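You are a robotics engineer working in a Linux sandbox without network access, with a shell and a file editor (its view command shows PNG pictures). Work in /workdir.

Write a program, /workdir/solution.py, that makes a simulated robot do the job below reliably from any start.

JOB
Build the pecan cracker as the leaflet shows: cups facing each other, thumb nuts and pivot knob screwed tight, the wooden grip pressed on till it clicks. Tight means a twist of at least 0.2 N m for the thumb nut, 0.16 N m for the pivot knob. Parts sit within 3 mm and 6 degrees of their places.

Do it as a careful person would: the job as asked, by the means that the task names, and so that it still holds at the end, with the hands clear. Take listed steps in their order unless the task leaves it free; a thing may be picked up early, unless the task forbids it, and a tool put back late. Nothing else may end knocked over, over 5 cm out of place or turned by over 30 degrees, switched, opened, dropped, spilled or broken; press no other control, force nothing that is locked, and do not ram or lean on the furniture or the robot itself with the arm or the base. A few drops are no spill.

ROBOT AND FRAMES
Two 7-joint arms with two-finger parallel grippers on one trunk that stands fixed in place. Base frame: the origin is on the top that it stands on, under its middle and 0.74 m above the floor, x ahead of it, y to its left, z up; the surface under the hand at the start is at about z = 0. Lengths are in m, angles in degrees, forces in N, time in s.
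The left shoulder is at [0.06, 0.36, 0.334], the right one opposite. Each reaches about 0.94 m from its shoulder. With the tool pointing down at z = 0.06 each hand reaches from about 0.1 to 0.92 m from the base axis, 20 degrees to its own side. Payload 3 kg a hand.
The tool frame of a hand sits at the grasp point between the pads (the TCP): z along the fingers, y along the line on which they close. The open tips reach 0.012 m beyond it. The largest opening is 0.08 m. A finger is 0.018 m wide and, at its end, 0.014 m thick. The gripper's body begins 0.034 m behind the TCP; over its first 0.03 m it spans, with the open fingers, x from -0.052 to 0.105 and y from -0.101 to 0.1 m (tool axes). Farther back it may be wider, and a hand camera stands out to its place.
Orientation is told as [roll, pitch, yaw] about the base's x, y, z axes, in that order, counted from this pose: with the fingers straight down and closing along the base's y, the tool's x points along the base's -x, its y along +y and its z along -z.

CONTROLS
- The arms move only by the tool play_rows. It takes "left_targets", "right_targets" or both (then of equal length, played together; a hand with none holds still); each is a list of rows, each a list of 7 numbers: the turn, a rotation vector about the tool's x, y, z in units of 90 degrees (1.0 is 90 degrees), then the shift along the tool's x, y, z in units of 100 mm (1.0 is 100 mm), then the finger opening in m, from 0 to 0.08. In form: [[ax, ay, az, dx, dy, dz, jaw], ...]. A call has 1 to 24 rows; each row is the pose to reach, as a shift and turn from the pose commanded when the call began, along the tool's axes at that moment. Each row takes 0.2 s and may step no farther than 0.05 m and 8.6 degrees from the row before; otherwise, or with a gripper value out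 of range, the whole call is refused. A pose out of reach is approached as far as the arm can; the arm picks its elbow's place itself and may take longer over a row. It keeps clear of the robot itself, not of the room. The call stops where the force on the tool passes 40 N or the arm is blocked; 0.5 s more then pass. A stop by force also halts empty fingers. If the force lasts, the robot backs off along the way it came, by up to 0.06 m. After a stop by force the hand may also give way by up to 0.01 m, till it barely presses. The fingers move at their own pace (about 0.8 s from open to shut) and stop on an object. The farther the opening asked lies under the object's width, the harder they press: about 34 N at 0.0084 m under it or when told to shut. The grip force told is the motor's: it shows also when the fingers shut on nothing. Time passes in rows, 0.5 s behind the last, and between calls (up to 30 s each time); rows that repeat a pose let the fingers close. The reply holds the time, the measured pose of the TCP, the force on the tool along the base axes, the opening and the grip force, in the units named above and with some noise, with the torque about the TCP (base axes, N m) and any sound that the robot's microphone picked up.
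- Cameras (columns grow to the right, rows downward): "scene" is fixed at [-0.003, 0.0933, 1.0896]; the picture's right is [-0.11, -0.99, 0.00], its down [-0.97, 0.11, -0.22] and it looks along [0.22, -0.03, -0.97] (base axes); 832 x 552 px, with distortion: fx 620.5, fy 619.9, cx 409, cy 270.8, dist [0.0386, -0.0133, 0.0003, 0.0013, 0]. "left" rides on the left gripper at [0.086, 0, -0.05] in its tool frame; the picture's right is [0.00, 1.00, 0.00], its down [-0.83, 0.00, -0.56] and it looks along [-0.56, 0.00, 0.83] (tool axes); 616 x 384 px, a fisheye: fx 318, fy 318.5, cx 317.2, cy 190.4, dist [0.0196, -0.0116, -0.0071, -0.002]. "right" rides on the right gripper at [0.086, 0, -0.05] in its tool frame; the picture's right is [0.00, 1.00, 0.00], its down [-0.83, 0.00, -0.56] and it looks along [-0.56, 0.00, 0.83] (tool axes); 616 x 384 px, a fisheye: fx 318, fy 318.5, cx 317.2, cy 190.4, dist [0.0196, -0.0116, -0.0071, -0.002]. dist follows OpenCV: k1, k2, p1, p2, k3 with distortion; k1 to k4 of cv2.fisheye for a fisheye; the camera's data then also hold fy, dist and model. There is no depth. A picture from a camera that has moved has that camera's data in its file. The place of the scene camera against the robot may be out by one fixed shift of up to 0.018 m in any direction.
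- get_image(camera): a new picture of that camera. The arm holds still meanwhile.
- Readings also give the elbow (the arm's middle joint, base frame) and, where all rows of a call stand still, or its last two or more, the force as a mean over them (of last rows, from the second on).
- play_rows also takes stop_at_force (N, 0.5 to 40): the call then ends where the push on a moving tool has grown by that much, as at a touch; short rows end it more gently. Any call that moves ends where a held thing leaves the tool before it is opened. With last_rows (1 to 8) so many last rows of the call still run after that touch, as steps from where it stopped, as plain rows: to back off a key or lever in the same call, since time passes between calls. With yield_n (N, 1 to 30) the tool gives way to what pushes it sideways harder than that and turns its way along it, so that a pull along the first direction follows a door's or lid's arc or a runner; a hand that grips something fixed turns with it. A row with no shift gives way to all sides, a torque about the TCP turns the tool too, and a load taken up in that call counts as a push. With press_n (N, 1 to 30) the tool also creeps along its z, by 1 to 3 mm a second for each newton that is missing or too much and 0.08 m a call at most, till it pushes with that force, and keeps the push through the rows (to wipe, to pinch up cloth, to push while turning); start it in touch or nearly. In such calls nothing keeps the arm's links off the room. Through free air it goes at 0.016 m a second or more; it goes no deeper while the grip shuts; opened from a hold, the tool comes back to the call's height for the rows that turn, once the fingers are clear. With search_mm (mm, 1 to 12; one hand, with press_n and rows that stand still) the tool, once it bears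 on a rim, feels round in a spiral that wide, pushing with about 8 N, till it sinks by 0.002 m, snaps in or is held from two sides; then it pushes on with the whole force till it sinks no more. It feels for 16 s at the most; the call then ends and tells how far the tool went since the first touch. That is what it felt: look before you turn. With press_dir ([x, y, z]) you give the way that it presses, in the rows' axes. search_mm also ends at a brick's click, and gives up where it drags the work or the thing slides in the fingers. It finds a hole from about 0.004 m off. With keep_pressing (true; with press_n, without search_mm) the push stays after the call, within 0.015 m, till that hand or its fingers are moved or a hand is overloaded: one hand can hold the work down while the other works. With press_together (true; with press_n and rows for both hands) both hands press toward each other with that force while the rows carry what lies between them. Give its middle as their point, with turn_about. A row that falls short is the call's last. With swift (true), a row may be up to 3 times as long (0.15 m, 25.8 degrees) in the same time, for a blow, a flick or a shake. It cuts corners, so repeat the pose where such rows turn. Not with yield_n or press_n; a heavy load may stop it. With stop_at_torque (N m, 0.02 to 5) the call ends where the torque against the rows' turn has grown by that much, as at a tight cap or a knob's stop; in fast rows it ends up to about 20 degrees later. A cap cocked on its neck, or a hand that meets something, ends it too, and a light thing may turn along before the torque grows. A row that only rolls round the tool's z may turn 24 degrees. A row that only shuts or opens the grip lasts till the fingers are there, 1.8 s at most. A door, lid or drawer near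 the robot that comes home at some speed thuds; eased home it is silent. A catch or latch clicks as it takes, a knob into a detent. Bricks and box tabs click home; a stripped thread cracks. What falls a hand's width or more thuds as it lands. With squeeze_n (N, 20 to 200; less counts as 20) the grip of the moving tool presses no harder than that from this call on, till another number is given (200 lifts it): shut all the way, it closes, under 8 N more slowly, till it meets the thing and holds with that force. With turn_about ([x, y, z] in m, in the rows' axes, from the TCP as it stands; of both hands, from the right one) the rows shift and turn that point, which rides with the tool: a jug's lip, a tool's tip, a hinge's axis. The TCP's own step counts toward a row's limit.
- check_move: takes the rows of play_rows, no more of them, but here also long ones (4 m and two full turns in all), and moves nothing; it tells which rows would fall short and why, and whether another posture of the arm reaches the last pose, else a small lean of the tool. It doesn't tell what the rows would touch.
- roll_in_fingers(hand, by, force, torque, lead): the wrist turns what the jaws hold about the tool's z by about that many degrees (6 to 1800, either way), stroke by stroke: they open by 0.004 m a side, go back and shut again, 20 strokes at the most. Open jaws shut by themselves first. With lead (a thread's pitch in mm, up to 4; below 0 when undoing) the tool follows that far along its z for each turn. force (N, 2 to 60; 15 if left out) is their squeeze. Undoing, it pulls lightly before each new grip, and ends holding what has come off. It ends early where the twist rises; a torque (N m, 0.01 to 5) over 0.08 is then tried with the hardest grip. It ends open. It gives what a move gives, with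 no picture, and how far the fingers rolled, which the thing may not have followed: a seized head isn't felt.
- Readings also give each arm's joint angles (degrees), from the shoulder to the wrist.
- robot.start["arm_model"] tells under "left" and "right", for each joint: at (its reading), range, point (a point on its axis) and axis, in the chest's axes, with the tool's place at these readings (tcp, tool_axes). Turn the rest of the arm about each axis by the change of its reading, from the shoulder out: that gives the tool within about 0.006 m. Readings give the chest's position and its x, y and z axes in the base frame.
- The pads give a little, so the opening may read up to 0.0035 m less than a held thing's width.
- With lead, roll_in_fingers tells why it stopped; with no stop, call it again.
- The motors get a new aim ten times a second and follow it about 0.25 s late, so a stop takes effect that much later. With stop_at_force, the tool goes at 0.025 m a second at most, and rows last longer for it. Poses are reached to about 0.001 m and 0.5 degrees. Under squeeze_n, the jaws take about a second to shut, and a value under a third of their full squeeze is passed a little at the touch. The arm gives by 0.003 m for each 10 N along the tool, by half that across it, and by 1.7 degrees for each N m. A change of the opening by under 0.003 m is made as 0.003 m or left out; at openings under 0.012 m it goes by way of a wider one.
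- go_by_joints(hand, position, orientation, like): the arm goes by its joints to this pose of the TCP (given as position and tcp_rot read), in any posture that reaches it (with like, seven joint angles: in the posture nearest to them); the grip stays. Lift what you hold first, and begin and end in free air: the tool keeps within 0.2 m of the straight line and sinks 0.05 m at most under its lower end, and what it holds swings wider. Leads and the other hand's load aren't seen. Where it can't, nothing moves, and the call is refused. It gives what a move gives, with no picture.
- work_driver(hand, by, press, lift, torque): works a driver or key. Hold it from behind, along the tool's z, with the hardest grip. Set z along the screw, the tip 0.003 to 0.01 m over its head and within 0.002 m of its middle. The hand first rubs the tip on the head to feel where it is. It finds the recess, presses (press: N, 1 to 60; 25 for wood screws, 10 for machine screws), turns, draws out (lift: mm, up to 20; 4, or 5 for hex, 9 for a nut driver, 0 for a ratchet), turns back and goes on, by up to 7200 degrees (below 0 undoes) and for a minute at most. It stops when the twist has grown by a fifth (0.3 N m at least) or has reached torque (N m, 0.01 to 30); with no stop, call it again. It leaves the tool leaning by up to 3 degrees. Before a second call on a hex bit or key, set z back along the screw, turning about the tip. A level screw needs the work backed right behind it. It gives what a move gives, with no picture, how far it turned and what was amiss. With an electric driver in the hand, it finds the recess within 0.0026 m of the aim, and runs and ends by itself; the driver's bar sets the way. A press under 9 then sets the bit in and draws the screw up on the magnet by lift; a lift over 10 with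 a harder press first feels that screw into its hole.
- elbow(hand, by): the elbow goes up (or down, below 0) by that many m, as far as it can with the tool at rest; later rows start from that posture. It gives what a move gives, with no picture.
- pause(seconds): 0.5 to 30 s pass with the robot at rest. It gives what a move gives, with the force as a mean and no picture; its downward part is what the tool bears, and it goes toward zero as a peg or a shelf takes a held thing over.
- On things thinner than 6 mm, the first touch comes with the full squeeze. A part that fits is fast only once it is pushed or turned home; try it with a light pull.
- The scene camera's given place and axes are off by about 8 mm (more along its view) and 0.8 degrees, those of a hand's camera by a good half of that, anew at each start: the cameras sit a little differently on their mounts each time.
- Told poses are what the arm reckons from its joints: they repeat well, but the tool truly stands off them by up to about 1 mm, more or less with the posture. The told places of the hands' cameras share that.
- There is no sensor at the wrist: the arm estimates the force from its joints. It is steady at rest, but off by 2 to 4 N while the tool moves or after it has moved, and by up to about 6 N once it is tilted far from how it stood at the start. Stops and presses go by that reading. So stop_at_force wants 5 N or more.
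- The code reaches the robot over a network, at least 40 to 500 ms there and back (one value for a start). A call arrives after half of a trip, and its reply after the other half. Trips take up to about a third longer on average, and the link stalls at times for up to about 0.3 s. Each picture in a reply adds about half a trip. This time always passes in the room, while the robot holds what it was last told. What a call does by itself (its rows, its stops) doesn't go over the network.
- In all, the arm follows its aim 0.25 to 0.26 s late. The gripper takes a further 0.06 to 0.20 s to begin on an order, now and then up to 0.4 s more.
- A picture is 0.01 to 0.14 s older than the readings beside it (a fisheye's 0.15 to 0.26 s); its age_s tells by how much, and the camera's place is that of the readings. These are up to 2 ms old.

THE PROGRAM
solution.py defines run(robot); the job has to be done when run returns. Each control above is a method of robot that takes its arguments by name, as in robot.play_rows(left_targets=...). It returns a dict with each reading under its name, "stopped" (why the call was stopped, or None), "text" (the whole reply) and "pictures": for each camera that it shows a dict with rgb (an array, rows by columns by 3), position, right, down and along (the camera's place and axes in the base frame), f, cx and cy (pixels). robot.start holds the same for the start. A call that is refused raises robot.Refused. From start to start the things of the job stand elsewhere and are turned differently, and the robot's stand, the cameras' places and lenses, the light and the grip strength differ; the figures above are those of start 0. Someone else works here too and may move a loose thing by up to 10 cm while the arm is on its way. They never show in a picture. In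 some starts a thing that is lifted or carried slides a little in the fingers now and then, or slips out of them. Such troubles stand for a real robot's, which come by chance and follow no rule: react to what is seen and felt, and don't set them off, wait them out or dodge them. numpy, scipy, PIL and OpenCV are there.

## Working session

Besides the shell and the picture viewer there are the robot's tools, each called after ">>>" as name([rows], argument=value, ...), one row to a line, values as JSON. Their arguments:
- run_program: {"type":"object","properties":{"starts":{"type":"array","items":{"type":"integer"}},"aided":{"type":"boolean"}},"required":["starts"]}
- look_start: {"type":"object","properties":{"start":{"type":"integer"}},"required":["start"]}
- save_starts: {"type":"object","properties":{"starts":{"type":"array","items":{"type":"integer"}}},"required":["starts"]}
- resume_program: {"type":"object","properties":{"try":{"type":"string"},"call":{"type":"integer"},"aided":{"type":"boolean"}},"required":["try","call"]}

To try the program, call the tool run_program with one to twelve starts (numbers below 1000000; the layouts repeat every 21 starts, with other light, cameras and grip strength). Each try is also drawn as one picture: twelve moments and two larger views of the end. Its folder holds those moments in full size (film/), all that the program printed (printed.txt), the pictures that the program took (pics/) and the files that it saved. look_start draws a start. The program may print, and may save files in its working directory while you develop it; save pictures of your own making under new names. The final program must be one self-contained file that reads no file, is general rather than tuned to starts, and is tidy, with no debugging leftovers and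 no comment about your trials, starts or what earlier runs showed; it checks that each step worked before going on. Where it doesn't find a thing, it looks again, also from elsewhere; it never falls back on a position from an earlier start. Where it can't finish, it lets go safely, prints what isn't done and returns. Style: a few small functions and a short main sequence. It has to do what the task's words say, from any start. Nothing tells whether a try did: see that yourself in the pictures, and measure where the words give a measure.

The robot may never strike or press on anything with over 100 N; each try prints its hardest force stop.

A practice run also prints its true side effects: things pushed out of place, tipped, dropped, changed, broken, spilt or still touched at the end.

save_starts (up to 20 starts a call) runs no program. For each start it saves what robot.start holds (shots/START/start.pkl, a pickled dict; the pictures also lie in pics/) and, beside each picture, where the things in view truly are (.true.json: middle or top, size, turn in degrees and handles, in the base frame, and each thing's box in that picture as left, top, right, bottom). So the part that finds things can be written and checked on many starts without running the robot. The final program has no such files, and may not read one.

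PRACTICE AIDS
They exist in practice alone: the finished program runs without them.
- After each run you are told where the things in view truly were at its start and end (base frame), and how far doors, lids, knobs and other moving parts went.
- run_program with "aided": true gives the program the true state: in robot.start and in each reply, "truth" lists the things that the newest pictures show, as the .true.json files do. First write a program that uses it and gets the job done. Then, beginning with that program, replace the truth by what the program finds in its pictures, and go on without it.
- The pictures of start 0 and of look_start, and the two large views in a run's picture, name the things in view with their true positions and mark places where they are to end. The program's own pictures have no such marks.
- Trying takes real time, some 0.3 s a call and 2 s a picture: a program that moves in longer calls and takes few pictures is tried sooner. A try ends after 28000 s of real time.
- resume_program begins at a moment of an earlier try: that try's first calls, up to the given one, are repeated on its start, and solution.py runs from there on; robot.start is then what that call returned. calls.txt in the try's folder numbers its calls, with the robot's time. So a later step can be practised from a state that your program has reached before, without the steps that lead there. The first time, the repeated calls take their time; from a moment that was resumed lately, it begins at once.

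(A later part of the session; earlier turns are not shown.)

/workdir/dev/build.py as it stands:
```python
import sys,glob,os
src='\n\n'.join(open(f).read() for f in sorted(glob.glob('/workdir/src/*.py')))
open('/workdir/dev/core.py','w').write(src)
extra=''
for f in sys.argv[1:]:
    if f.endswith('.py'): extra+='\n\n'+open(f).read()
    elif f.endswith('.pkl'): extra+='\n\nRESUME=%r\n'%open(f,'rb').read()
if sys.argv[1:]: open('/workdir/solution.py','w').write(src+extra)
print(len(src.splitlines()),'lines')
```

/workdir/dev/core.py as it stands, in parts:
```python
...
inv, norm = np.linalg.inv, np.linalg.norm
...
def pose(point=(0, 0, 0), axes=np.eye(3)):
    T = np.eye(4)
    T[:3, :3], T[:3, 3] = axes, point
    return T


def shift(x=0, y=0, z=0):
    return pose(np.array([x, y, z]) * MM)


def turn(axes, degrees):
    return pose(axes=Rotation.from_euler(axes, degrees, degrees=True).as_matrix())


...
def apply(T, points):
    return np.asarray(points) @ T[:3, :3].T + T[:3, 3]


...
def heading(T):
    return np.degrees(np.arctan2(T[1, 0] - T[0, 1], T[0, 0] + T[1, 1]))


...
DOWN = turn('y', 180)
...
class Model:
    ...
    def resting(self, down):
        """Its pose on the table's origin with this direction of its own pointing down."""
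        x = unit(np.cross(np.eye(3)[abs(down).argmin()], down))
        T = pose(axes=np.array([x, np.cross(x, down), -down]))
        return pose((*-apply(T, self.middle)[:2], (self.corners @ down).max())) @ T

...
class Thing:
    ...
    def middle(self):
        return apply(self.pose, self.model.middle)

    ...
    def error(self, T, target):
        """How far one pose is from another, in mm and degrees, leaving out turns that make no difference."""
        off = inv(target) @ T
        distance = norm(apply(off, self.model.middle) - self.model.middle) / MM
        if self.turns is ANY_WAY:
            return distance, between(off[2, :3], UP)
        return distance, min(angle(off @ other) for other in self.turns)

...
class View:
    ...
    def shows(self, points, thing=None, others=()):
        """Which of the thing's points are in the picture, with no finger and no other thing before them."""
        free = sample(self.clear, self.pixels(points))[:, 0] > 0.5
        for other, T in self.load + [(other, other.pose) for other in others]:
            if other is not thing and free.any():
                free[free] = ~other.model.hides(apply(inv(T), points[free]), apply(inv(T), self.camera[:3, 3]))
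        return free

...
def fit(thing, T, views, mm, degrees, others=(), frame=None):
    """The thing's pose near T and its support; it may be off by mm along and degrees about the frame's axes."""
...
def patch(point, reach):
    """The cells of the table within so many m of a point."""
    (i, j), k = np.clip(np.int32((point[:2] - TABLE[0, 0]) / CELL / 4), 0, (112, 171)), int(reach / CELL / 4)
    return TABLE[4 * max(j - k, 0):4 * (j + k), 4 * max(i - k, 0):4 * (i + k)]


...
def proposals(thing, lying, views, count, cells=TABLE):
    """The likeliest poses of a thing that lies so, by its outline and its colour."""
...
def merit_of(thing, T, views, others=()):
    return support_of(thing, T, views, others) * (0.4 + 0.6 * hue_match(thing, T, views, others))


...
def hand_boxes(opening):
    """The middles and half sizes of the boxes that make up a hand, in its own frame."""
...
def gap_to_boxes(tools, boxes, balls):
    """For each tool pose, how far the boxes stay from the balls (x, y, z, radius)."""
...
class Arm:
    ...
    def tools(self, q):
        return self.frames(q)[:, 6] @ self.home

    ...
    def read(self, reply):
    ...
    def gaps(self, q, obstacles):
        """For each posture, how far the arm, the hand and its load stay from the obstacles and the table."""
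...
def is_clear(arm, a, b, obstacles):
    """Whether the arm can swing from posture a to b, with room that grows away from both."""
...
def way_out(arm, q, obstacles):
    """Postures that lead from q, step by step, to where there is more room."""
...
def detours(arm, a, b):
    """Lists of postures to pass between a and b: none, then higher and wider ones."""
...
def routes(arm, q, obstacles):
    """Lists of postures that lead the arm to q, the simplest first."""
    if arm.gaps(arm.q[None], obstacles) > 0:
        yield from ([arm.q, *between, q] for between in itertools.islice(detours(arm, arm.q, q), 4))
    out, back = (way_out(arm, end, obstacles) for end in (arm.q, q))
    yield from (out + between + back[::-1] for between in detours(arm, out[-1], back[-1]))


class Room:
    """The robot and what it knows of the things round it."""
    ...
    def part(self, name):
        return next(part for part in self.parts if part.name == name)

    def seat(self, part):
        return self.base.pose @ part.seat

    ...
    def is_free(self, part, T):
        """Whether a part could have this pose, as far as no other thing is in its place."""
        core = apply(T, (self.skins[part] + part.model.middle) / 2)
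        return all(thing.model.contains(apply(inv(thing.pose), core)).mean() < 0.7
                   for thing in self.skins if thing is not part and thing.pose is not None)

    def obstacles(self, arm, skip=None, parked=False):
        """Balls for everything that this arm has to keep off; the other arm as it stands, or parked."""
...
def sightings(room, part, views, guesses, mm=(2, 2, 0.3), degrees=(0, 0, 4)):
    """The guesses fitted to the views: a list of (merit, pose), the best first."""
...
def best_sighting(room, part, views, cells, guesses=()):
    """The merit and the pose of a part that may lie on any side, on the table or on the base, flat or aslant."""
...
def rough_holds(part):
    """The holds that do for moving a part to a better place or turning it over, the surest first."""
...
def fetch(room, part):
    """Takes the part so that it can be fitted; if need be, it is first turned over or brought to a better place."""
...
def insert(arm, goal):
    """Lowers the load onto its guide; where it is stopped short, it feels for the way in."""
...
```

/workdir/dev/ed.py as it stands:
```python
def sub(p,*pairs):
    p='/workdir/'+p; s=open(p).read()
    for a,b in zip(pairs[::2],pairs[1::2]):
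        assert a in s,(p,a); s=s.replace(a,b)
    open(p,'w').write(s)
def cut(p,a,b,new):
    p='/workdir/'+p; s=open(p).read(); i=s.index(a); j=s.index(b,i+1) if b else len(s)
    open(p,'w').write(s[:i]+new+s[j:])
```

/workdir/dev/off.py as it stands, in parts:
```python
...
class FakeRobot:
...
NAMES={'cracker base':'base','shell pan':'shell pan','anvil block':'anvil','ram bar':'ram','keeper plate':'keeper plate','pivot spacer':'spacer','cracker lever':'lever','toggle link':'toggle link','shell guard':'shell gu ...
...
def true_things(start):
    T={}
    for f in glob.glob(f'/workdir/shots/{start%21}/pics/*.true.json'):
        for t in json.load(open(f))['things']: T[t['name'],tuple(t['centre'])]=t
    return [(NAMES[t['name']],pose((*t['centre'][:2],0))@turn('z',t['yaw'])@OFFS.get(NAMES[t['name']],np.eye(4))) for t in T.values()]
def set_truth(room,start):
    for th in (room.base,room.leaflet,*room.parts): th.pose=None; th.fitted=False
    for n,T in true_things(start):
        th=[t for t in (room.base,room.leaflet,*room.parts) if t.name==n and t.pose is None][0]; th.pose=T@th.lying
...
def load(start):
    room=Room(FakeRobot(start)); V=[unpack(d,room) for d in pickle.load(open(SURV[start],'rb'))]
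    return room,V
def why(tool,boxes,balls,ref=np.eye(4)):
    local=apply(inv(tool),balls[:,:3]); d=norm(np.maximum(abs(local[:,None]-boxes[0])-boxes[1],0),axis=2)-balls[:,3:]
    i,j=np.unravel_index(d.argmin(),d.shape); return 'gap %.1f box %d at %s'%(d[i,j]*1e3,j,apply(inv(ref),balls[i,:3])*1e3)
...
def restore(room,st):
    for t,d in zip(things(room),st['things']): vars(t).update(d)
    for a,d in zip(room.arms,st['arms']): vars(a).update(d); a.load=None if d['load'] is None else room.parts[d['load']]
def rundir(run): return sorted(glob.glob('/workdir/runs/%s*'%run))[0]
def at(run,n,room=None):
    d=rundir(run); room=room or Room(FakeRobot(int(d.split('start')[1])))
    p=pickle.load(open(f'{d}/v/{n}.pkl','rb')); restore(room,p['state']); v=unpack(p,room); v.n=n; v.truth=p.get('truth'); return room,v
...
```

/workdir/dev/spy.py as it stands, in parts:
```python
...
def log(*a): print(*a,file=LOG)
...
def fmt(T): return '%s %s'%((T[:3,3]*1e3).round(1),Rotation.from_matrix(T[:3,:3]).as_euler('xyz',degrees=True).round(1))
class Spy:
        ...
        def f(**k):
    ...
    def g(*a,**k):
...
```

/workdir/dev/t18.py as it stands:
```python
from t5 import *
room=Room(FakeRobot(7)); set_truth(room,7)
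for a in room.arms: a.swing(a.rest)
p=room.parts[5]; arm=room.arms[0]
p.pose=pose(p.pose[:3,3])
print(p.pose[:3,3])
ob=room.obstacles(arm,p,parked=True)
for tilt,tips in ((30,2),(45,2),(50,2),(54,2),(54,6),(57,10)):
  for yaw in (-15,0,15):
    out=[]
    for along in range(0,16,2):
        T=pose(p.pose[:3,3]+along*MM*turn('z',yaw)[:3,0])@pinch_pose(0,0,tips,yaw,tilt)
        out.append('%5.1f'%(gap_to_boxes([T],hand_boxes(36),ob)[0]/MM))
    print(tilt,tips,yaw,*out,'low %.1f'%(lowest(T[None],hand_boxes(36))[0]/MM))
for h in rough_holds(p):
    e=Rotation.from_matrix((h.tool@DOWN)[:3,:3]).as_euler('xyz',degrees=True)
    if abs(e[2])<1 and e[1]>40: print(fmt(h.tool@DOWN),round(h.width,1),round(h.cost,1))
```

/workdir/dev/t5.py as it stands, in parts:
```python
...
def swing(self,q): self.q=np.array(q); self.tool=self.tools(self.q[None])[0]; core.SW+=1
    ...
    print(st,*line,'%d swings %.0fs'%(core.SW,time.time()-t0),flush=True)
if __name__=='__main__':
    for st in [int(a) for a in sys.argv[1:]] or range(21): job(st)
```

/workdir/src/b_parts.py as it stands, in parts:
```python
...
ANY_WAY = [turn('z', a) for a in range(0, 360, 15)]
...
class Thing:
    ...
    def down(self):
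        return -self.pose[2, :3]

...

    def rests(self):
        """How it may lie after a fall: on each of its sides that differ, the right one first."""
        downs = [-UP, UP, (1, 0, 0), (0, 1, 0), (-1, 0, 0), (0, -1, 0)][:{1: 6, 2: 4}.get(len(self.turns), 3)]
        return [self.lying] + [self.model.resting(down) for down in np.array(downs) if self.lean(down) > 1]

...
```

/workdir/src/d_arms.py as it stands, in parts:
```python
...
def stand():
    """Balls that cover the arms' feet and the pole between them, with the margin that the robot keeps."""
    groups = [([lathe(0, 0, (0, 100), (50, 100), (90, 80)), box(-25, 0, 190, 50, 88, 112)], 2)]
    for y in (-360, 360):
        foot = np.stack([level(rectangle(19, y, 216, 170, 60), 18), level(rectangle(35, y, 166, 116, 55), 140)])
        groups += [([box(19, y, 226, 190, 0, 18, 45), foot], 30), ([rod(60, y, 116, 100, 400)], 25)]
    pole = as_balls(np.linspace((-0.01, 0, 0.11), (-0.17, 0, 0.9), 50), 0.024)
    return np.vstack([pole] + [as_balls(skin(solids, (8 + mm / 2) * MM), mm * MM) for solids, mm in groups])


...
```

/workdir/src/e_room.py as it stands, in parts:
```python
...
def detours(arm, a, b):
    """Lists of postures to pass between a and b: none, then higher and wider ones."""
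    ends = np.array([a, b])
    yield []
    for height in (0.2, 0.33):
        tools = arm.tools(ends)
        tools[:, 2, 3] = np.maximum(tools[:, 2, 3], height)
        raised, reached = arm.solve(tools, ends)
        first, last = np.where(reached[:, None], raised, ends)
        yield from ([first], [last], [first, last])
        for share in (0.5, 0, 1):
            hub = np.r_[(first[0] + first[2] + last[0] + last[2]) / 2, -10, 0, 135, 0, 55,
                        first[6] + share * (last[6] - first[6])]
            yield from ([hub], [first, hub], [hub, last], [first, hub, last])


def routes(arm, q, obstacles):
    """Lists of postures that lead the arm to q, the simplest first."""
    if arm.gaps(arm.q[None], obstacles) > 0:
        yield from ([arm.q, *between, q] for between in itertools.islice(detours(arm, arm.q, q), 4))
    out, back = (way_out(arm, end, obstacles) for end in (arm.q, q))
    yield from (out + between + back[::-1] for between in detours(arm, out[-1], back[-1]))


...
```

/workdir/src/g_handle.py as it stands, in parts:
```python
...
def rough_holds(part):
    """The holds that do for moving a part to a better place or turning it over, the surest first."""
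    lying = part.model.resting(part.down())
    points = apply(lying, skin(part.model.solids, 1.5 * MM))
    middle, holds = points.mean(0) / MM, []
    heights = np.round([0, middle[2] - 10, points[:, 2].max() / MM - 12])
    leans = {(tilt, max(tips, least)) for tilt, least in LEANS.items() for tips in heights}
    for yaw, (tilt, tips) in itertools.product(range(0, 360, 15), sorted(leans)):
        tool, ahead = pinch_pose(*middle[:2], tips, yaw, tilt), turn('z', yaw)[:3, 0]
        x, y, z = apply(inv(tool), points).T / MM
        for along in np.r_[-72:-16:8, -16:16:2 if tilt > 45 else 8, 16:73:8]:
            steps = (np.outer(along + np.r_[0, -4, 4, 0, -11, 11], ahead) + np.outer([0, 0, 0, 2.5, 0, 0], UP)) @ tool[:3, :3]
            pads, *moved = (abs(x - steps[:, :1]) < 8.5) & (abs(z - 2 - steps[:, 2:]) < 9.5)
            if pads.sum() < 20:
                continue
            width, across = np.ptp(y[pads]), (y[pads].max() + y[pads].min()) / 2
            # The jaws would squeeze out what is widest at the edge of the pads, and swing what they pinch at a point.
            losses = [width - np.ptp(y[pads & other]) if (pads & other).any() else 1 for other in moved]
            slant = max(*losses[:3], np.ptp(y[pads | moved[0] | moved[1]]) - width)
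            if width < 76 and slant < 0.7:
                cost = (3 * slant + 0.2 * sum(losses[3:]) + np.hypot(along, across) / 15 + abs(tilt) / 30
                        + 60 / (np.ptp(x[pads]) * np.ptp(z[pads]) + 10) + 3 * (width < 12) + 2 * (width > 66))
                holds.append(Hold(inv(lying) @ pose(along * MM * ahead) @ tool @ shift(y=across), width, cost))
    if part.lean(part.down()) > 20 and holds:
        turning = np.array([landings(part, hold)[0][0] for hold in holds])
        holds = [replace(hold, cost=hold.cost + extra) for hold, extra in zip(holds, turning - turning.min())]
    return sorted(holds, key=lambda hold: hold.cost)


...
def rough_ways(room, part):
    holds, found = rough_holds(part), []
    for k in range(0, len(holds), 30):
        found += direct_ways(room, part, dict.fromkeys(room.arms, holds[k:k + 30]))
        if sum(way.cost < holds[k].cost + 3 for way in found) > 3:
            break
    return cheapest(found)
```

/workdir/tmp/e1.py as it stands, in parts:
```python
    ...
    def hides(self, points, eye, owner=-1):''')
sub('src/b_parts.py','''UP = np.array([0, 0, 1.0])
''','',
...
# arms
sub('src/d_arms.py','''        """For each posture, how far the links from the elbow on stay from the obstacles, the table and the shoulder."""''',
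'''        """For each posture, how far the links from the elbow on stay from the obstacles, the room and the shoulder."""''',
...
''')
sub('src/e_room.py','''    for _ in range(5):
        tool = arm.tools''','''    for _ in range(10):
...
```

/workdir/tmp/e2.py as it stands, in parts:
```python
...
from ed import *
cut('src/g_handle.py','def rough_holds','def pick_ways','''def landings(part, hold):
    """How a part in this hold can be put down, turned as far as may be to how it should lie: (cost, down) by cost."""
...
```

```bash
cd /workdir && export OPENBLAS_NUM_THREADS=1 && python3 - <<'E'
import sys; sys.path.insert(0,'dev')
from ed import *
sub('src/g_handle.py','if width < 76 and slant < 0.7:','if width < 76 and slant < 3.5:')
E
python3 dev/build.py; grep -n -A12 "install keeper" runs/027_start7/log.txt | cut -c1-200 | head -40; cd dev; cat > t19.py <<'E'
from t5 import *
import traceback
room=Room(FakeRobot(7)); set_truth(room,7)
for a in room.arms: a.swing(a.rest)
for p in room.parts[:3]: p.pose=room.seat(p); p.fitted=True
p=room.parts[3]
r=rough_ways(room,p)
for x in r[:6]: print(x.arm.side,round(x.cost,1),x.q.round(),fmt(x.goal@DOWN),x.arm.gaps(x.q[None],room.obstacles(x.arm)))
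try: fetch(room,p)
except Trouble: traceback.print_exc()
print(line)
for a in room.arms: print(a.q.round(),fmt(a.tool@DOWN),a.load)
E
python3 t19.py 2>&1 | cut -c1-200
```

```text
1755 lines
358:# 263 install keeper plate
359-   direct_ways keeper plate 0 [] 0.1s
360-   rough_ways keeper plate 14 [('r', 6.9, 48), ('r', 7.3, 48), ('l', 7.4, 53)] 4.3s
361-# 263 pick keeper plate
362-    > 264 463s r go_by_joints   @ [330.5  40.2 174.7] [0.0, 0.0, 170.3] w25.7 F [-1.1, 0.5, -2.4] T 0.16 [54, 4, 2, 140, 0, 36, -114] 
363-    > 265 469s r go_by_joints   @ [129.4 -97.3 108.8] [0.0, -15.2, 131.9] w25.7 F [0.6, 2.3, 0.2] T 0.2 [7, 10, 49, 154, -155, -17, 79] 
364-    > 266 470s r go_by_joints   @ [101.1 -97.2  81.1] [-0.1, -15.1, 131.9] w25.7 F [0.9, 2.4, 0.8] T 0.11 [16, 14, 45, 156, -155, -10, 83] 
365-    > 267 471s r go_by_joints   @ [ 61.  -97.7  80.7] [-0.1, -15.0, 132.0] w25.7 F [1.8, 2.2, 0.1] T 0.18 [18, 13, 49, 159, -150, -7, 84] 
366-    > 268 472s r go_by_joints   @ [ 20.7 -97.2  80.5] [-0.1, -15.0, 131.9] w25.7 F [1.2, 2.0, -0.4] T 0.12 [23, 12, 53, 160, -143, -5, 86] 
367-    > 269 474s r play_rows 1x[ 0. -0.  0.]  @ [ 20.8 -97.2  80.4] [-0.1, -15.1, 132.0] w48.0 F [1.1, 1.7, -0.5] T 0.11  
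368-    look 271 right
369-   fit keeper plate [271] (4, 4, 0.5) -> 0.92 moved [-0.5  0.8 -0.4] [ 0.  0. -0.]
370-   merit keeper plate 0.92
right 6.9 [  25.   12.   52.  159. -149.   -5.   93.] [ 20.6 -97.2  15.9] [  0. -15. 132.] [0.01]
right 7.3 [  21.   12.   55.  160. -150.   -5.   92.] [  25.9 -103.2   15.9] [  0. -15. 132.] [0.02]
right 8.3 [  25.   12.   52.  159. -149.   -5.   93.] [ 20.6 -97.2  15.9] [  0. -15. 132.] [0.01]
right 8.8 [  21.   12.   55.  160. -150.   -5.   92.] [  25.9 -103.2   15.9] [  0. -15. 132.] [0.02]
right 9.0 [  16.   12.   58.  161. -150.   -5.   91.] [  31.3 -109.1   15.9] [  0. -15. 132.] [0.01]
left 10.5 [  69.   20.   15.  140.  -58.   12. -104.] [  58.9 -139.3   15.9] [  0.  15. 117.] [0.02]
['PLAT[l10.5>1.5]']
[64. 57. -0. 68.  0. 55. 15.] [ 400. -320.   79.] [  0.  -0. -48.] Thing(name='keeper plate', model=<core.Model object at 0x7f5f69676520>, colour='black', turns=[array([[1., 0., 0., 0.],
       [0., 1., 0., 0.],
       [0., 0., 1., 0.],
       [0., 0., 0., 1.]]), array([[-1., -0.,  0.,  0.],
       [ 0., -1.,  0.,  0.],
       [ 0.,  0.,  1.,  0.],
       [ 0.,  0.,  0.,  1.]])], seat=array([[1.  , 0.  , 0.  , 0.01],
       [0.  , 1.  , 0.  , 0.  ],
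       [0.  , 0.  , 1.  , 0.06],
       [0.  , 0.  , 0.  , 1.  ]]), entry=19, pinch=(0, 0, 2), yaws=(90,), width=30, short=1.5, pitch=0, clicks=False, guide=None, needs=(), lying=array([[1., 0., 0., 0.],
       [0., 1., 0., 0.],
       [0., 0., 1., 0.],
       [0., 0., 0., 1.]]), pose=array([[ 0.74, -0.67,  0.  ,  0.4 ],
       [ 0.67,  0.74,  0.  , -0.32],
       [ 0.  ,  0.  ,  1.  ,  0.  ],
       [ 0.  ,  0.  ,  0.  ,  1.  ]]), fitted=False)
[-21. -31.   0. 136.   0.  75. -21.] [ 420. -500.  420.] [ 0. -0.  0.] None
```

```bash
cd /workdir/dev && export OPENBLAS_NUM_THREADS=1 && cat > t19.py <<'E'
from t5 import *
import traceback
room=Room(FakeRobot(7)); set_truth(room,7)
for a in room.arms: a.swing(a.rest)
for p in room.parts[:3]: p.pose=room.seat(p); p.fitted=True
p=room.parts[3]
r=rough_ways(room,p); w=r[0]; arm=w.arm; ob=room.obstacles(arm)
def whynot(a,b):
    q=np.linspace(a,b,3+int(abs(b-a).max()/4)); P=arm.tools(q)[:,:3,3]; st=np.linspace(P[0],P[-1],30); g=arm.gaps(q,ob)
    return 'dev %.2f sink %.2f gap %.3f at %d/%d (%.3f %.3f) %s'%(cdist(P,st).min(1).max(),P[[0,-1],2].min()-P[:,2].min(),g.min(),g.argmin(),len(g),g[0],g[-1],is_clear(arm,a,b,ob))
t=time.time(); back=way_out(arm,w.q,ob); print(time.time()-t)
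for b in back: print(b.round(),fmt(arm.tools(b[None])[0]@DOWN),arm.gaps(b[None],ob))
for d in detours(arm,arm.q,back[-1]):
    R=[arm.q,*d,back[-1]]; print(len(d),[whynot(a,b) for a,b in zip(R,R[1:]) if not is_clear(arm,a,b,ob)])
t=time.time(); is_clear(arm,arm.q,arm.q+20,ob); print(time.time()-t,len(ob))
E
python3 t19.py 2>&1 | cut -c1-200
```

```text
0.15071797370910645
[  25.   12.   52.  159. -149.   -5.   93.] [ 20.6 -97.2  80.9] [  0. -15. 132.] [0.01]
[  19.   13.   50.  158. -154.   -8.   91.] [ 60.6 -97.2  80.9] [ -0. -15. 132.] [0.04]
[  16.   15.   46.  155. -159.  -10.   88.] [100.6 -97.2  80.9] [ -0. -15. 132.] [0.04]
[   4.   10.   53.  154. -159.  -17.   85.] [128.9 -97.2 109.2] [ -0. -15. 132.] [0.06]
0 ['dev 0.28 sink 0.00 gap 0.058 at 33/42 (0.100 0.058) False']
1 ['dev 0.28 sink 0.00 gap 0.058 at 33/42 (0.100 0.058) False']
1 ['dev 0.28 sink 0.00 gap 0.058 at 33/42 (0.100 0.058) False']
2 ['dev 0.28 sink 0.00 gap 0.058 at 33/42 (0.100 0.058) False']
1 []
2 []
2 []
3 []
1 []
2 []
2 []
3 []
1 []
2 []
2 []
3 []
1 ['dev 0.28 sink 0.00 gap 0.058 at 33/42 (0.100 0.058) False']
1 ['dev 0.28 sink 0.00 gap 0.058 at 33/42 (0.100 0.058) False']
2 ['dev 0.28 sink 0.00 gap 0.058 at 33/42 (0.100 0.058) False']
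1 []
2 []
2 []
3 []
1 []
2 []
2 []
3 []
1 []
2 []
2 []
3 []
0.008240222930908203 16819
```

```bash
cd /workdir/dev && export OPENBLAS_NUM_THREADS=1 && cat >> t19.py <<'E'
print('--')
for R in list(routes(arm,w.q,ob))[:14]:
    print(len(R),[(i,whynot(a,b)) for i,(a,b) in enumerate(zip(R,R[1:])) if not is_clear(arm,a,b,ob)])
print(way_out(arm,arm.q,ob))
E
python3 t19.py 2>&1 | cut -c1-200 | sed -n '/^--/,$p'
```

```text
--
2 [(0, 'dev 0.31 sink 0.00 gap 0.009 at 33/40 (0.100 0.010) False')]
3 [(1, 'dev 0.31 sink 0.00 gap 0.009 at 33/40 (0.100 0.010) False')]
3 [(0, 'dev 0.31 sink 0.00 gap 0.009 at 33/40 (0.100 0.010) False')]
4 [(1, 'dev 0.31 sink 0.00 gap 0.009 at 33/40 (0.100 0.010) False')]
6 [(1, 'dev 0.30 sink 0.00 gap 0.057 at 33/42 (0.100 0.058) False')]
7 [(2, 'dev 0.30 sink 0.00 gap 0.057 at 33/42 (0.100 0.058) False')]
7 [(1, 'dev 0.30 sink 0.00 gap 0.057 at 33/42 (0.100 0.058) False')]
8 [(2, 'dev 0.30 sink 0.00 gap 0.057 at 33/42 (0.100 0.058) False')]
7 [(2, 'dev 0.17 sink 0.00 gap 0.046 at 35/42 (0.107 0.058) False')]
8 [(3, 'dev 0.17 sink 0.00 gap 0.046 at 35/42 (0.107 0.058) False')]
8 [(2, 'dev 0.17 sink 0.00 gap 0.046 at 35/42 (0.107 0.058) False')]
9 [(3, 'dev 0.17 sink 0.00 gap 0.046 at 35/42 (0.107 0.058) False')]
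7 [(2, 'dev 0.17 sink 0.00 gap 0.055 at 35/42 (0.089 0.058) False')]
8 [(3, 'dev 0.17 sink 0.00 gap 0.055 at 35/42 (0.089 0.058) False')]
[array([-21.25, -31.35,   0.01, 136.36,   0.01,  75.  , -21.24]), array([-23.01, -34.09,  -3.13, 138.34,  -1.81,  75.72, -25.16])]
```

```bash
cd /workdir && export OPENBLAS_NUM_THREADS=1 && python3 - <<'E'
import sys; sys.path.insert(0,'dev')
from ed import *
sub('src/e_room.py','''            yield from ([hub], [first, hub], [hub, last], [first, hub, last])
''','''            yield from ([hub], [first, hub], [hub, last], [first, hub, last],
                        [first, (first + hub) / 2, hub, (hub + last) / 2, last])
''','''    if arm.gaps(arm.q[None], obstacles) > 0:
        yield from ([arm.q, *between, q] for between in itertools.islice(detours(arm, arm.q, q), 4))
    out, back = (way_out(arm, end, obstacles) for end in (arm.q, q))
    yield from (out + between + back[::-1] for between in detours(arm, out[-1], back[-1]))
''','''    def joined(out, back, count):
        for via in itertools.islice(detours(arm, out[-1], back[-1]), count):
            if not via or arm.gaps(np.array(via), obstacles).min() > 0.015:
                yield out + via + back[::-1]

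    if arm.gaps(arm.q[None], obstacles) > 0:
        yield from joined([arm.q], [q], 4)
    yield from joined(way_out(arm, arm.q, obstacles), way_out(arm, q, obstacles), None)
''')
E
python3 dev/build.py && cd dev && (timeout 570 python3 t5.py 7 14 0 8 9 10 > ../tmp/t5a.txt 2>&1 & timeout 570 python3 t5.py 3 11 12 13 15 17 > ../tmp/t5b.txt 2>&1; wait; cat ../tmp/t5a.txt ../tmp/t5b.txt)
```

```text
1760 lines
7 PAN[l4.5>2.6] PLAT[r6.9>1.9] NUT[l3.4>2.8] !!nut:the place is out of reach!! LINK[r3.3>1.4] 109 swings 59s
14 RAM[l1.3>1.3] PLAT[l2.0>1.6] SPAC[l2.3>0.6] NUT[r5.0>2.8] LEVE[r1.8>0.1] KNOB[r2.3>2.7] GRIP[r3.0>1.4] 128 swings 113s
0 ANVI[r1.4>1.5] RAM[r1.0>2.3] PLAT[r1.9>1.6] plat:r4.4 LEVE[l2.5>1.6] GRIP[r4.7>1.0] GUAR[l2.4>1.6] 122 swings 70s
8 ANVI[r0.7>1.2] RAM[l1.0>1.8] LEVE[r2.9>1.2] KNOB[l2.0>3.5] LINK[r3.1>1.8] GRIP[r3.3>2.0] 120 swings 69s
9 RAM[r3.0>2.1] PLAT[l6.8>2.0] SPAC[r1.7>1.7] DRAG-knob[l1.1] LINK[r3.6>2.4] GRIP[l0.6>0.8] 128 swings 127s
10 ANVI[r1.4>2.0] NUT[r3.6>2.6] LINK[r3.8>0.8] GRIP[l0.5>0.7] GUAR[l2.3>1.4] 101 swings 73s
3 PAN[r1.4>2.4] PLAT[l5.4>3.1] NUT[r2.1>2.0] NUT[r1.9>2.4] LEVE[l2.0>0.4] GRIP[l4.4>0.6] 121 swings 80s
11 ANVI[l2.4>1.4] PLAT[l2.7>2.7] NUT[r1.5>2.4] NUT[r1.5>2.3] GRIP[l2.8>1.0] 113 swings 68s
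12 PAN[l3.9>3.1] RAM[r2.9>1.7] SPAC[l1.1>0.2] LEVE[r2.3>0.4] 99 swings 50s
13 PLAT[l1.6>1.8] NUT[r5.0>2.0] NUT[r1.2>2.1] LINK[l4.8>0.4] GRIP[l3.8>1.0] GUAR[r2.8>1.6] 123 swings 84s
15 DRAG-pan[r1.5] PLAT[l4.7>2.7] GUAR[r1.5>0.7] NUT[r4.2>4.2] GRIP[l1.0>0.6] 131 swings 101s
17 !!anvi:unseen!! RAM[l2.6>1.6] PLAT[l3.2>2.0] LEVE[l1.1>0.3] !!link:unseen!! 113 swings 40s
```

```bash
cd /workdir/dev && export OPENBLAS_NUM_THREADS=1 && python3 t18.py | tail -32 | grep -v "^[0-9]" | awk '{print}' | tail -22
```

```text
[ 4.  -0.  20.3] [-0. 54. -0.] 25.6 3.4
[-2.  -0.  20.3] [-0. 54. -0.] 25.6 4.3
[ 6.  -0.  20.3] [-0. 54. -0.] 25.6 4.8
[ 4.  -0.  24.1] [-0. 57. -0.] 25.6 5.3
[-8.   0.  16.6] [ 0. 50. -0.] 25.6 5.8
[10.  -0.  16.6] [ 0. 50. -0.] 25.6 5.9
[ 2.  -0.  24.1] [-0. 57. -0.] 25.6 6.0
[-4.   0.  20.3] [-0. 54. -0.] 25.6 7.1
[ 6.  -0.  24.1] [-0. 57. -0.] 25.6 7.1
[-8.   0.  16.8] [ 0. 45. -0.] 25.6 7.2
[ 8.  -0.  20.3] [-0. 54. -0.] 25.6 7.3
[12.  -0.  16.6] [ 0. 50. -0.] 25.6 7.7
[ 0.  -0.  24.1] [-0. 57. -0.] 25.6 9.3
[-6.   0.  20.3] [-0. 54. -0.] 25.3 10.0
[-10.    0.   16.6] [ 0. 50. -0.] 25.6 10.5
[-8.   0.  20.3] [-0. 54. -0.] 24.7 10.9
[12.  -0.  20.3] [-0. 54. -0.] 24.7 11.2
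[ 8.  -0.  24.1] [-0. 57. -0.] 25.3 11.5
[-12.    0.   16.6] [ 0. 50. -0.] 25.0 11.8
[14.  -0.  16.6] [ 0. 50. -0.] 25.0 12.7
[-2.   0.  24.1] [-0. 57. -0.] 25.0 12.8
[10.  -0.  20.3] [-0. 54. -0.] 25.3 12.8
```

```bash
cd /workdir && export OPENBLAS_NUM_THREADS=1 && python3 - <<'E'
import sys; sys.path.insert(0,'dev')
from ed import *
sub('src/g_handle.py','if width < 76 and slant < 3.5:','if width < 76 and slant < 4.5:')
sub('src/d_arms.py','foot], 30)','foot], 29)')
E
python3 dev/build.py && cd dev && (timeout 570 python3 t5.py 7 18 19 20 > ../tmp/t5a.txt 2>&1 & timeout 570 python3 t5.py 16 6 1 > ../tmp/t5b.txt 2>&1; wait; cat ../tmp/t5a.txt ../tmp/t5b.txt); cat t14.py t15.py t16.py | head -70
```

```text
1760 lines
7 PAN[l4.5>2.6] PLAT[r6.9>1.9] NUT[l3.4>2.8] !!nut:the place is out of reach!! LINK[r3.3>1.4] 109 swings 71s
18 PAN[l3.0>2.5] ANVI[l2.2>1.3] DRAG-ram[r2.6] RAM[r1.2>2.1] NUT[r1.9>5.2] 121 swings 123s
19 DRAG-plat[l3.4] DRAG-plat[l1.1] SPAC[r3.4>0.4] LEVE[r1.8>0.3] KNOB[r2.7>2.7] GRIP[r0.4>1.6] 119 swings 106s
16 PAN[l0.8>2.7] ANVI[l1.1>2.5] RAM[l3.8>1.8] PLAT[r1.5>2.6] NUT[l2.0>2.6] KNOB[l1.3>2.2] GRIP[r5.9>0.8] GUAR[l2.9>5.6] guar:r5.2 144 swings 110s
6 DRAG-pan[r4.0] RAM[r5.4>1.7] PAN[r5.4>2.7] plat:l4.1 LINK[r3.3>0.6] 102 swings 124s
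1 ANVI[r1.8>1.0] RAM[r1.3>1.0] PLAT[l1.3>2.2] NUT[r1.4>4.4] NUT[l4.5>3.1] LEVE[l2.4>0.2] GUAR[l2.2>1.4] 138 swings 80s
import sys; sys.path.insert(0,'/workdir/dev')
from off import *
room=state_at('026_start7',498)
for p in room.parts[:5]+room.parts[7:]:
    t=time.time(); h=rough_holds(p); print(p.name,len(h),'%.1fs'%(time.time()-t),["%.1f:%.0f"%(x.cost,x.width) for x in h[:300:25]])
p=[q for q in room.parts if not q.fitted][0]; print(p.middle())
t=time.time(); W=rough_ways(room,p); print(time.time()-t)
for w in W[:8]: print(w.arm.side,round(w.cost,1),round(w.hold.cost,1),round(w.hold.width,1),w.opening,fmt(w.goal@DOWN))
import sys; sys.path.insert(0,'/workdir/dev')
from off import *
room=state_at('027_start14',497); part=room.parts[5]; print(part.fitted,fmt(part.pose),[ (n,(T[:2,3]*1e3).round()) for n,T in true_things(14) if n=='thumb nut'])
print([a.rest.round() for a in room.arms]); print(room.arms[0].limits)
for arm in room.arms:
  ob=room.obstacles(arm,part,parked=True)
  for yaw in (-30,-15,0,15,30):
    for tilt,tips in ((50,2),(54,6),(57,10)):
      for back in (0,4,8):
        g=pinch_pose(*(part.middle()[:2]*1e3+back*turn('z',yaw)[:2,0]),tips,yaw,tilt)
        gap=gap_to_boxes([g,shift(z=30)@g,shift(z=65)@g],hand_boxes(35),ob).min()*1e3
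        if gap<0:
            if arm.sign>0 and back==4: print(yaw,tilt,why(g,hand_boxes(35),ob),why(shift(z=30)@g,hand_boxes(35),ob))
            continue
        sd=np.array(arm.seeds(g),float); q,ok=arm.solve(np.tile(g,(len(sd),1,1)),sd); q2,ok2=arm.solve(np.tile(shift(z=65)@g,(len(sd),1,1)),q)
        ok&=ok2
        s=''
        if ok.any():
            lg=np.minimum(arm.link_gaps(q[ok],ob),arm.link_gaps(q2[ok],ob)); i=lg.argmax(); s='%.0f '%(lg[i]*1e3)+str(q[ok][i].round())+which(room,arm,q[ok][i] if arm.link_gaps(q[ok][i][None],ob)<=lg[i] else q2[ok][i])
        if s or arm.sign>0: print(arm.side[0],yaw,tilt,back,'gap %.1f low %.1f'%(gap,lowest(g[None],hand_boxes(35))[0]*1e3),ok.sum(),s)
import sys; sys.path.insert(0,'/workdir/dev')
from off import *
room=state_at('027_start2',677); room,v=at('027_start2',702,room); arm=room.arms[0]
arm.q=arm.solve((shift(z=65)@arm.tools(arm.q[None])[0])[None],arm.q[None])[0][0]; arm.tool=arm.tools(arm.q[None])[0]
ob=room.obstacles(arm); print(arm.q.round(),arm.gaps(arm.q[None],ob)*1e3,which(room,arm,arm.q))
out=way_out(arm,arm.q,ob)
for q in out: print(q.round(),(arm.tools(q[None])[0][:3,3]*1e3).round(),arm.gaps(q[None],ob)*1e3,which(room,arm,q))
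t=time.time(); ways=spare_ways(room,arm); print(time.time()-t)
for w in ways[:3]:
    t=time.time(); ok=[all(is_clear(arm,a,b,ob) for a,b in zip(r,r[1:])) for r in routes(arm,w.q,ob)]; print(w.q.round(),fmt(w.goal@DOWN),sum(ok),len(ok),time.time()-t)
```

```bash
cd /workdir/dev && export OPENBLAS_NUM_THREADS=1 && cat > t18.py <<'E'
from t5 import *
room=Room(FakeRobot(7)); set_truth(room,7)
for a in room.arms: a.swing(a.rest)
p=room.parts[5]; arm=room.arms[0]
print(fmt(p.pose))
t=time.time(); H=rough_holds(p); print(len(H),time.time()-t)
ob=room.obstacles(arm,parked=True)
for h in H:
    g=p.pose@h.tool
    gap=min(gap_to_boxes([g,shift(z=30)@g,shift(z=65)@g],hand_boxes(h.width+9),ob))*1e3
    if gap>-3: print(fmt(g@DOWN),round(h.cost,1),round(gap,1),why(g,hand_boxes(h.width+9),ob))
E
python3 t18.py | tail
```

```text
[179.9 393.9  16.6] [-0. 50.  8.] 12.7 1.3 gap 1.3 box 9 at [132. 410.  18.]
[175.9 393.4  20.3] [-0. 54.  8.] 12.8 -2.7 gap -2.7 box 9 at [132. 410.  18.]
[175.9 390.8  20.3] [-0. 54. -7.] 12.8 -2.8 gap -2.8 box 6 at [132. 370.  18.]
[181.8 394.2  16.6] [-0. 50.  8.] 15.2 3.1 gap 3.1 box 3 at [119.5  366.67 119.67]
[181.9 390.1  16.6] [-0. 50. -7.] 15.2 -0.1 gap -0.1 box 3 at [115.91 373.52 140.  ]
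[180.7 398.3  17.7] [   0.  -25. -157.] 16.1 -1.2 gap -1.2 box 2 at [118.12 396.    79.  ]
[181.8 394.2  17.7] [  -0.  -25. -172.] 16.1 1.4 gap 1.4 box 2 at [122.5 374.   79. ]
[181.9 390.1  17.7] [  0. -25. 173.] 16.1 -2.5 gap -2.5 box 2 at [122.5 374.   79. ]
[175.9 393.4  24.1] [-0. 57.  8.] 16.5 -1.9 gap -1.9 box 9 at [132. 410.  18.]
[175.9 390.8  24.1] [ 0. 57. -7.] 16.6 -2.0 gap -2.0 box 6 at [132. 370.  18.]
```

```bash
cd /workdir && export OPENBLAS_NUM_THREADS=1 && python3 - <<'E'
import sys; sys.path.insert(0,'dev')
from ed import *
sub('src/b_parts.py','''    def rests(self):
''','''    def squared(self):
        """As it lies, but at the origin, and turned square to the axes unless it is round from above."""
        T = self.model.resting(self.down())
        return turn('z', heading(self.pose @ inv(T)) * (self.turns is ANY_WAY and abs(T[2, 2]) > 0.9)) @ T

    def rests(self):
''')
s=open('src/g_handle.py').read().replace('lying = part.model.resting(part.down())','lying = part.squared()'); open('src/g_handle.py','w').write(s)
E
python3 dev/build.py && cd dev && python3 t18.py | tail -12; python3 t5.py 7
```

```text
1765 lines
[176.  392.   20.3] [-0. 54.  0.] 11.4 0.1 gap 0.1 box 6 at [132. 370.  18.]
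[174.  392.   24.1] [-0. 57.  0.] 11.5 -1.1 gap -1.1 box 9 at [132. 410.  18.]
[178.  392.   20.3] [-0. 54.  0.] 13.6 2.1 gap 2.1 box 6 at [132. 370.  18.]
[181.4 396.2  17.7] [   0.  -25. -165.] 14.6 1.0 gap 1.0 box 2 at [118.12 396.    79.  ]
[182.  392.   17.7] [  0. -25. 180.] 14.6 -0.7 gap -0.7 box 2 at [122.5 374.   79. ]
[181.4 396.2  16.6] [-0. 50. 15.] 15.2 0.3 gap 0.3 box 9 at [132. 410.  18.]
[182.  392.   16.6] [-0. 50.  0.] 15.2 1.3 gap 1.3 box 3 at [115.91 373.52 140.  ]
[181.5 387.9  16.6] [  0.  50. -15.] 15.2 -0.9 gap -0.9 box 3 at [115.91 373.52 140.  ]
[179.5 395.6  16.6] [-0. 50. 15.] 15.5 -1.7 gap -1.7 box 9 at [132. 410.  18.]
[180.  392.   16.6] [-0. 50.  0.] 15.5 -0.6 gap -0.6 box 3 at [115.91 373.52 140.  ]
[179.5 388.4  16.6] [  0.  50. -15.] 15.5 -2.7 gap -2.7 box 6 at [132. 370.  18.]
[176.  391.9  24.1] [-0. 57.  0.] 15.7 0.9 gap 0.9 box 9 at [132. 410.  18.]
7 PAN[l4.5>2.6] PLAT[r6.9>1.9] NUT[r2.5>3.0] NUT[l17.2>2.7] LINK[r3.3>1.4] 129 swings 77s
```

```bash
cd /workdir/dev && export OPENBLAS_NUM_THREADS=1 && cat > t20.py <<'E'
from off import *
def test(run,ns,pi,cells_at=None):
    room=None; V=[]
    for n in ns:
        room,v=at(run,n,room); V.append(v)
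    part=room.parts[pi]; tr=[t for t in (V[-1].truth or []) if NAMES[t['name']]==part.name]
    c=np.array(tr[0]['centre']) if tr else part.middle()
    t=time.time(); m,T=best_sighting(room,part,V,patch(c,0.14))
    print(run,ns,part.name,'%.2f'%m,T is not None and ((apply(T,part.model.middle)*1e3).round(),fmt(T)),'TRUE',[(t['centre'],t['yaw'],t['tilt']) for t in tr],'%.1fs'%(time.time()-t),flush=True)
    return room,V,part,T
if __name__=='__main__':
    import os
    print(sorted(int(f[:-4]) for f in os.listdir(rundir('027_start1')+'/v') if f[0]!='s')[20:70])
    print(sorted(int(f[:-4]) for f in os.listdir(rundir('027_start8')+'/v') if f[0]!='s')[40:70])
    for ns in ([196],[208],[231],[256],[208,231],[231,256]): test('027_start1',ns,2)
    for ns in ([237],[243],[237,243]): test('027_start8',ns,2)
E
ls -d ../runs/027*; python3 t20.py
```

```text
../runs/027_start1
../runs/027_start11
../runs/027_start12
../runs/027_start14
../runs/027_start17
../runs/027_start19
../runs/027_start2
../runs/027_start3
../runs/027_start7
../runs/027_start8
[67, 70, 75, 79, 83, 88, 94, 106, 109, 117, 121, 125, 130, 140, 144, 148, 152, 156, 163, 166, 175, 179, 185, 196, 208, 222, 231, 235, 241, 246, 256, 260, 264, 269, 273, 281, 284, 287, 290, 293, 296, 300, 303, 306, 309, 312, 315, 319, 323, 327]
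[170, 174, 178, 189, 198, 202, 207, 211, 220, 224, 228, 237, 243, 247, 253, 258, 261, 270, 273, 277, 281, 285, 290, 293, 306, 313, 318, 322, 326, 330]
027_start1 [196] ram 0.65 (array([ 68., 127.,  17.]), '[ 64.8 130.5  -0.3] [  0.    0.  128.5]') TRUE [([0.061, 0.123, 0.009], 129.0, 90)] 5.3s
027_start1 [208] ram 0.63 (array([ 68., 127.,  18.]), '[ 65.2 131.3   0.4] [  0.    0.  128.9]') TRUE [([0.061, 0.123, 0.009], 129.0, 90)] 5.3s
027_start1 [231] ram 0.81 (array([ 63., 124.,   9.]), '[ 74.  137.6   9. ] [-90.   -0.  125.7]') TRUE [([0.063, 0.124, 0.009], 126.0, 90)] 5.2s
027_start1 [256] ram 0.67 (array([ 474., -225.,   10.]), '[ 485.3 -211.1    9.7] [-90.    0.  125.2]') TRUE [([0.475, -0.223, 0.009], 125.0, 90)] 5.0s
027_start1 [208, 231] ram 0.57 (array([ 63., 123.,   9.]), '[ 74.1 137.5   9.2] [-90.    0.  125.7]') TRUE [([0.063, 0.124, 0.009], 126.0, 90)] 5.4s
027_start1 [231, 256] ram 0.67 (array([ 474., -225.,   10.]), '[ 485.3 -211.1    9.7] [-90.    0.  125.2]') TRUE [([0.475, -0.223, 0.009], 125.0, 90)] 5.6s
027_start8 [237] ram 0.70 (array([150., -52.,  17.]), '[149.1 -57.3  34.1] [-172.1    0.8  -75. ]') TRUE [([0.153, -0.063, 0.017], 105.0, 0)] 5.8s
027_start8 [243] ram 0.80 (array([153., -62.,  18.]), '[152.2 -57.    0.5] [ -0.   -0.  104.6]') TRUE [([0.153, -0.063, 0.017], 105.0, 0)] 5.8s
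027_start8 [237, 243] ram 0.79 (array([153., -62.,  17.]), '[152.2 -57.1   0.3] [ -0.   -0.  104.5]') TRUE [([0.153, -0.063, 0.017], 105.0, 0)] 6.5s
```

```bash
cd /workdir/dev && export OPENBLAS_NUM_THREADS=1 && cat > t21.py <<'E'
from off import *
# spot_all on the survey views of recent runs
for d in sys.argv[1:]:
    run=os.path.basename(d); L=open(d+'/log.txt').read().splitlines()
    end=next(i for i,l in enumerate(L) if 'install' in l)
    ns=[int(l.split()[1]) for l in L[:end] if l.startswith('    look')]
    room=None; V=[]
    for n in ns:
        room,v=at(run,n,room); V.append(v)
    st=pickle.load(open(sorted(glob.glob(d+'/v/state*.pkl'),key=lambda f:int(f.split('state')[1][:-4]))[0],'rb')); restore(room,st)
    V=[v for v in V if abs(v.tool[2,3]-0.22)<0.003 and v.tool[2,2]>-0.9]
    for p in room.parts: p.pose=None
    t=time.time(); out=[]
    TT=true_things(int(run.split('start')[1]))
    for p in room.parts:
        f=sightings(room,p,V,proposals(p,p.lying,V,6)); p.pose=next((T for m,T in f if m>.5),None)
        e=[p.error(p.pose,T@p.lying) for n,T in TT if n==p.name] if p.pose is not None else []
        out.append('%s %.2f%s'%(p.name.split()[-1][:4],f[0][0] if f else 0,'' if e and min(e)[0]<4 and min(e)[1]<4 else ' ??%s'%(np.round(min(e)) if e else None)))
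    print(run,len(V),*out,'%.0fs'%(time.time()-t),flush=True)
E
python3 t21.py ../runs/027_*
```

```text
027_start1 12 pan 0.71 anvi 0.78 ram 0.67 plat 0.81 nut 0.69 nut 0.68 nut 0.57 spac 0.84 leve 0.73 knob 0.79 link 0.86 grip 0.69 guar 0.71 26s
027_start11 10 pan 0.73 anvi 0.77 ram 0.65 plat 0.85 nut 0.81 nut 0.78 nut 0.75 spac 0.85 leve 0.70 knob 0.83 link 0.77 grip 0.67 guar 0.79 27s
027_start12 12 pan 0.81 anvi 0.76 ram 0.72 plat 0.85 nut 0.82 nut 0.77 nut 0.77 spac 0.88 leve 0.71 knob 0.81 link 0.88 grip 0.76 guar 0.78 28s
027_start14 12 pan 0.83 anvi 0.70 ram 0.72 plat 0.90 nut 0.80 nut 0.77 nut 0.66 spac 0.89 leve 0.73 knob 0.81 link 0.78 grip 0.72 guar 0.72 29s
027_start17 12 pan 0.76 anvi 0.71 ??None ram 0.66 plat 0.89 nut 0.70 nut 0.70 nut 0.66 spac 0.86 leve 0.69 knob 0.80 link 0.71 ??None grip 0.66 guar 0.83 29s
027_start19 12 pan 0.77 anvi 0.72 ram 0.70 plat 0.87 nut 0.76 nut 0.75 nut 0.70 spac 0.85 leve 0.76 knob 0.83 link 0.83 grip 0.72 guar 0.75 28s
027_start2 12 pan 0.77 anvi 0.77 ram 0.66 plat 0.85 nut 0.80 nut 0.77 nut 0.65 spac 0.88 leve 0.78 knob 0.84 link 0.78 grip 0.72 guar 0.70 28s
027_start3 12 pan 0.81 anvi 0.62 ram 0.71 plat 0.80 nut 0.79 nut 0.76 nut 0.76 spac 0.87 leve 0.74 knob 0.83 link 0.87 grip 0.77 guar 0.77 25s
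027_start7 12 pan 0.83 anvi 0.09 ??None ram 0.71 plat 0.84 nut 0.81 nut 0.77 nut 0.72 spac 0.90 leve 0.75 knob 0.81 link 0.91 grip 0.71 guar 0.78 27s
027_start8 12 pan 0.84 anvi 0.77 ram 0.74 plat 0.84 nut 0.75 nut 0.74 nut 0.73 spac 0.84 leve 0.75 knob 0.83 link 0.78 grip 0.81 guar 0.71 29s
```

```bash
cd /workdir && grep -n "spot" runs/027_start7/log.txt | head -16; cd dev; export OPENBLAS_NUM_THREADS=1; cat > t22.py <<'E'
from off import *
d=rundir('027_start7'); run='027_start7'; L=open(d+'/log.txt').read().splitlines()
end=next(i for i,l in enumerate(L) if 'install' in l)
ns=[int(l.split()[1]) for l in L[:end] if l.startswith('    look')]
room=None; V=[]
for n in ns:
    room,v=at(run,n,room); V.append(v)
st=pickle.load(open(sorted(glob.glob(d+'/v/state*.pkl'),key=lambda f:int(f.split('state')[1][:-4]))[0],'rb')); restore(room,st)
p=room.parts[1]; T=p.pose; print(fmt(T))
for v in V:
    s=v.shows(apply(T,p.model.points[::5]),p).mean()
    if s>0: print(v.n,fmt(v.tool@DOWN),'%.2f'%s,'%.2f'%merit_of(p,fit(p,T,[v],(2,2,.3),(0,0,4))[0],[v]))
V=[v for v in V if abs(v.tool[2,3]-0.22)<0.003 and v.tool[2,2]>-0.9]
for G in proposals(p,p.lying,V,6): print(fmt(G),room.is_free(p,G))
print(room.is_free(p,T))
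E
python3 t22.py
```

```text
59:# 70 spot_all 
[578.1 310.2   0.1] [ 0.   0.  22.6]
6 [439.9 149.9 360. ] [-0.2 22.   0.1] 1.00 0.66
9 [440.3 -99.9 359.9] [ 0. 22.  0.] 1.00 0.62
12 [350.3  11.2 140. ] [ 0.  -0.  39.9] 0.37 0.38
21 [350.5  90.8 139.9] [ -0.1   0.  137.3] 0.07 0.24
36 [219.7 559.7 220.1] [ 0.2 39.9 40. ] 0.21 0.21
39 [480.1 450.4 219.8] [-0.3 34.2 -0.1] 0.19 0.28
46 [355.3  10.  139.4] [ 0.1 -0.1 51.3] 0.16 0.21
55 [ 460.4 -139.6  219.6] [-0.1 34.1  0.1] 0.07 0.10
74 [460.4 140.7 299.6] [ 0.1 34.  -0. ] 0.16 0.31
80 [140.8 129.7 299.5] [  0.2  45.2 -54.6] 0.89 0.64
86 [220.2 559.8 300. ] [-0.2 40.1 39.9] 1.00 0.64
89 [481.  449.6 300.2] [-0.1 33.8 -0.1] 0.57 0.56
93 [ 460.2 -140.1  300. ] [ 0.1 34.1  0.1] 1.00 0.54
[ 511. -144.    0.] [0. 0. 0.] True
[ 513.  -146.3    0. ] [  0.    0.  176.8] True
[ 511.9 -145.     0. ] [ 0.   0.  88.4] True
[ 512.4 -147.     0. ] [  0.    0.  -94.7] True
[577. -74.   0.] [0. 0. 0.] True
[ 511.  -171.4    0. ] [ 0.   0.  -6.3] True
True
```

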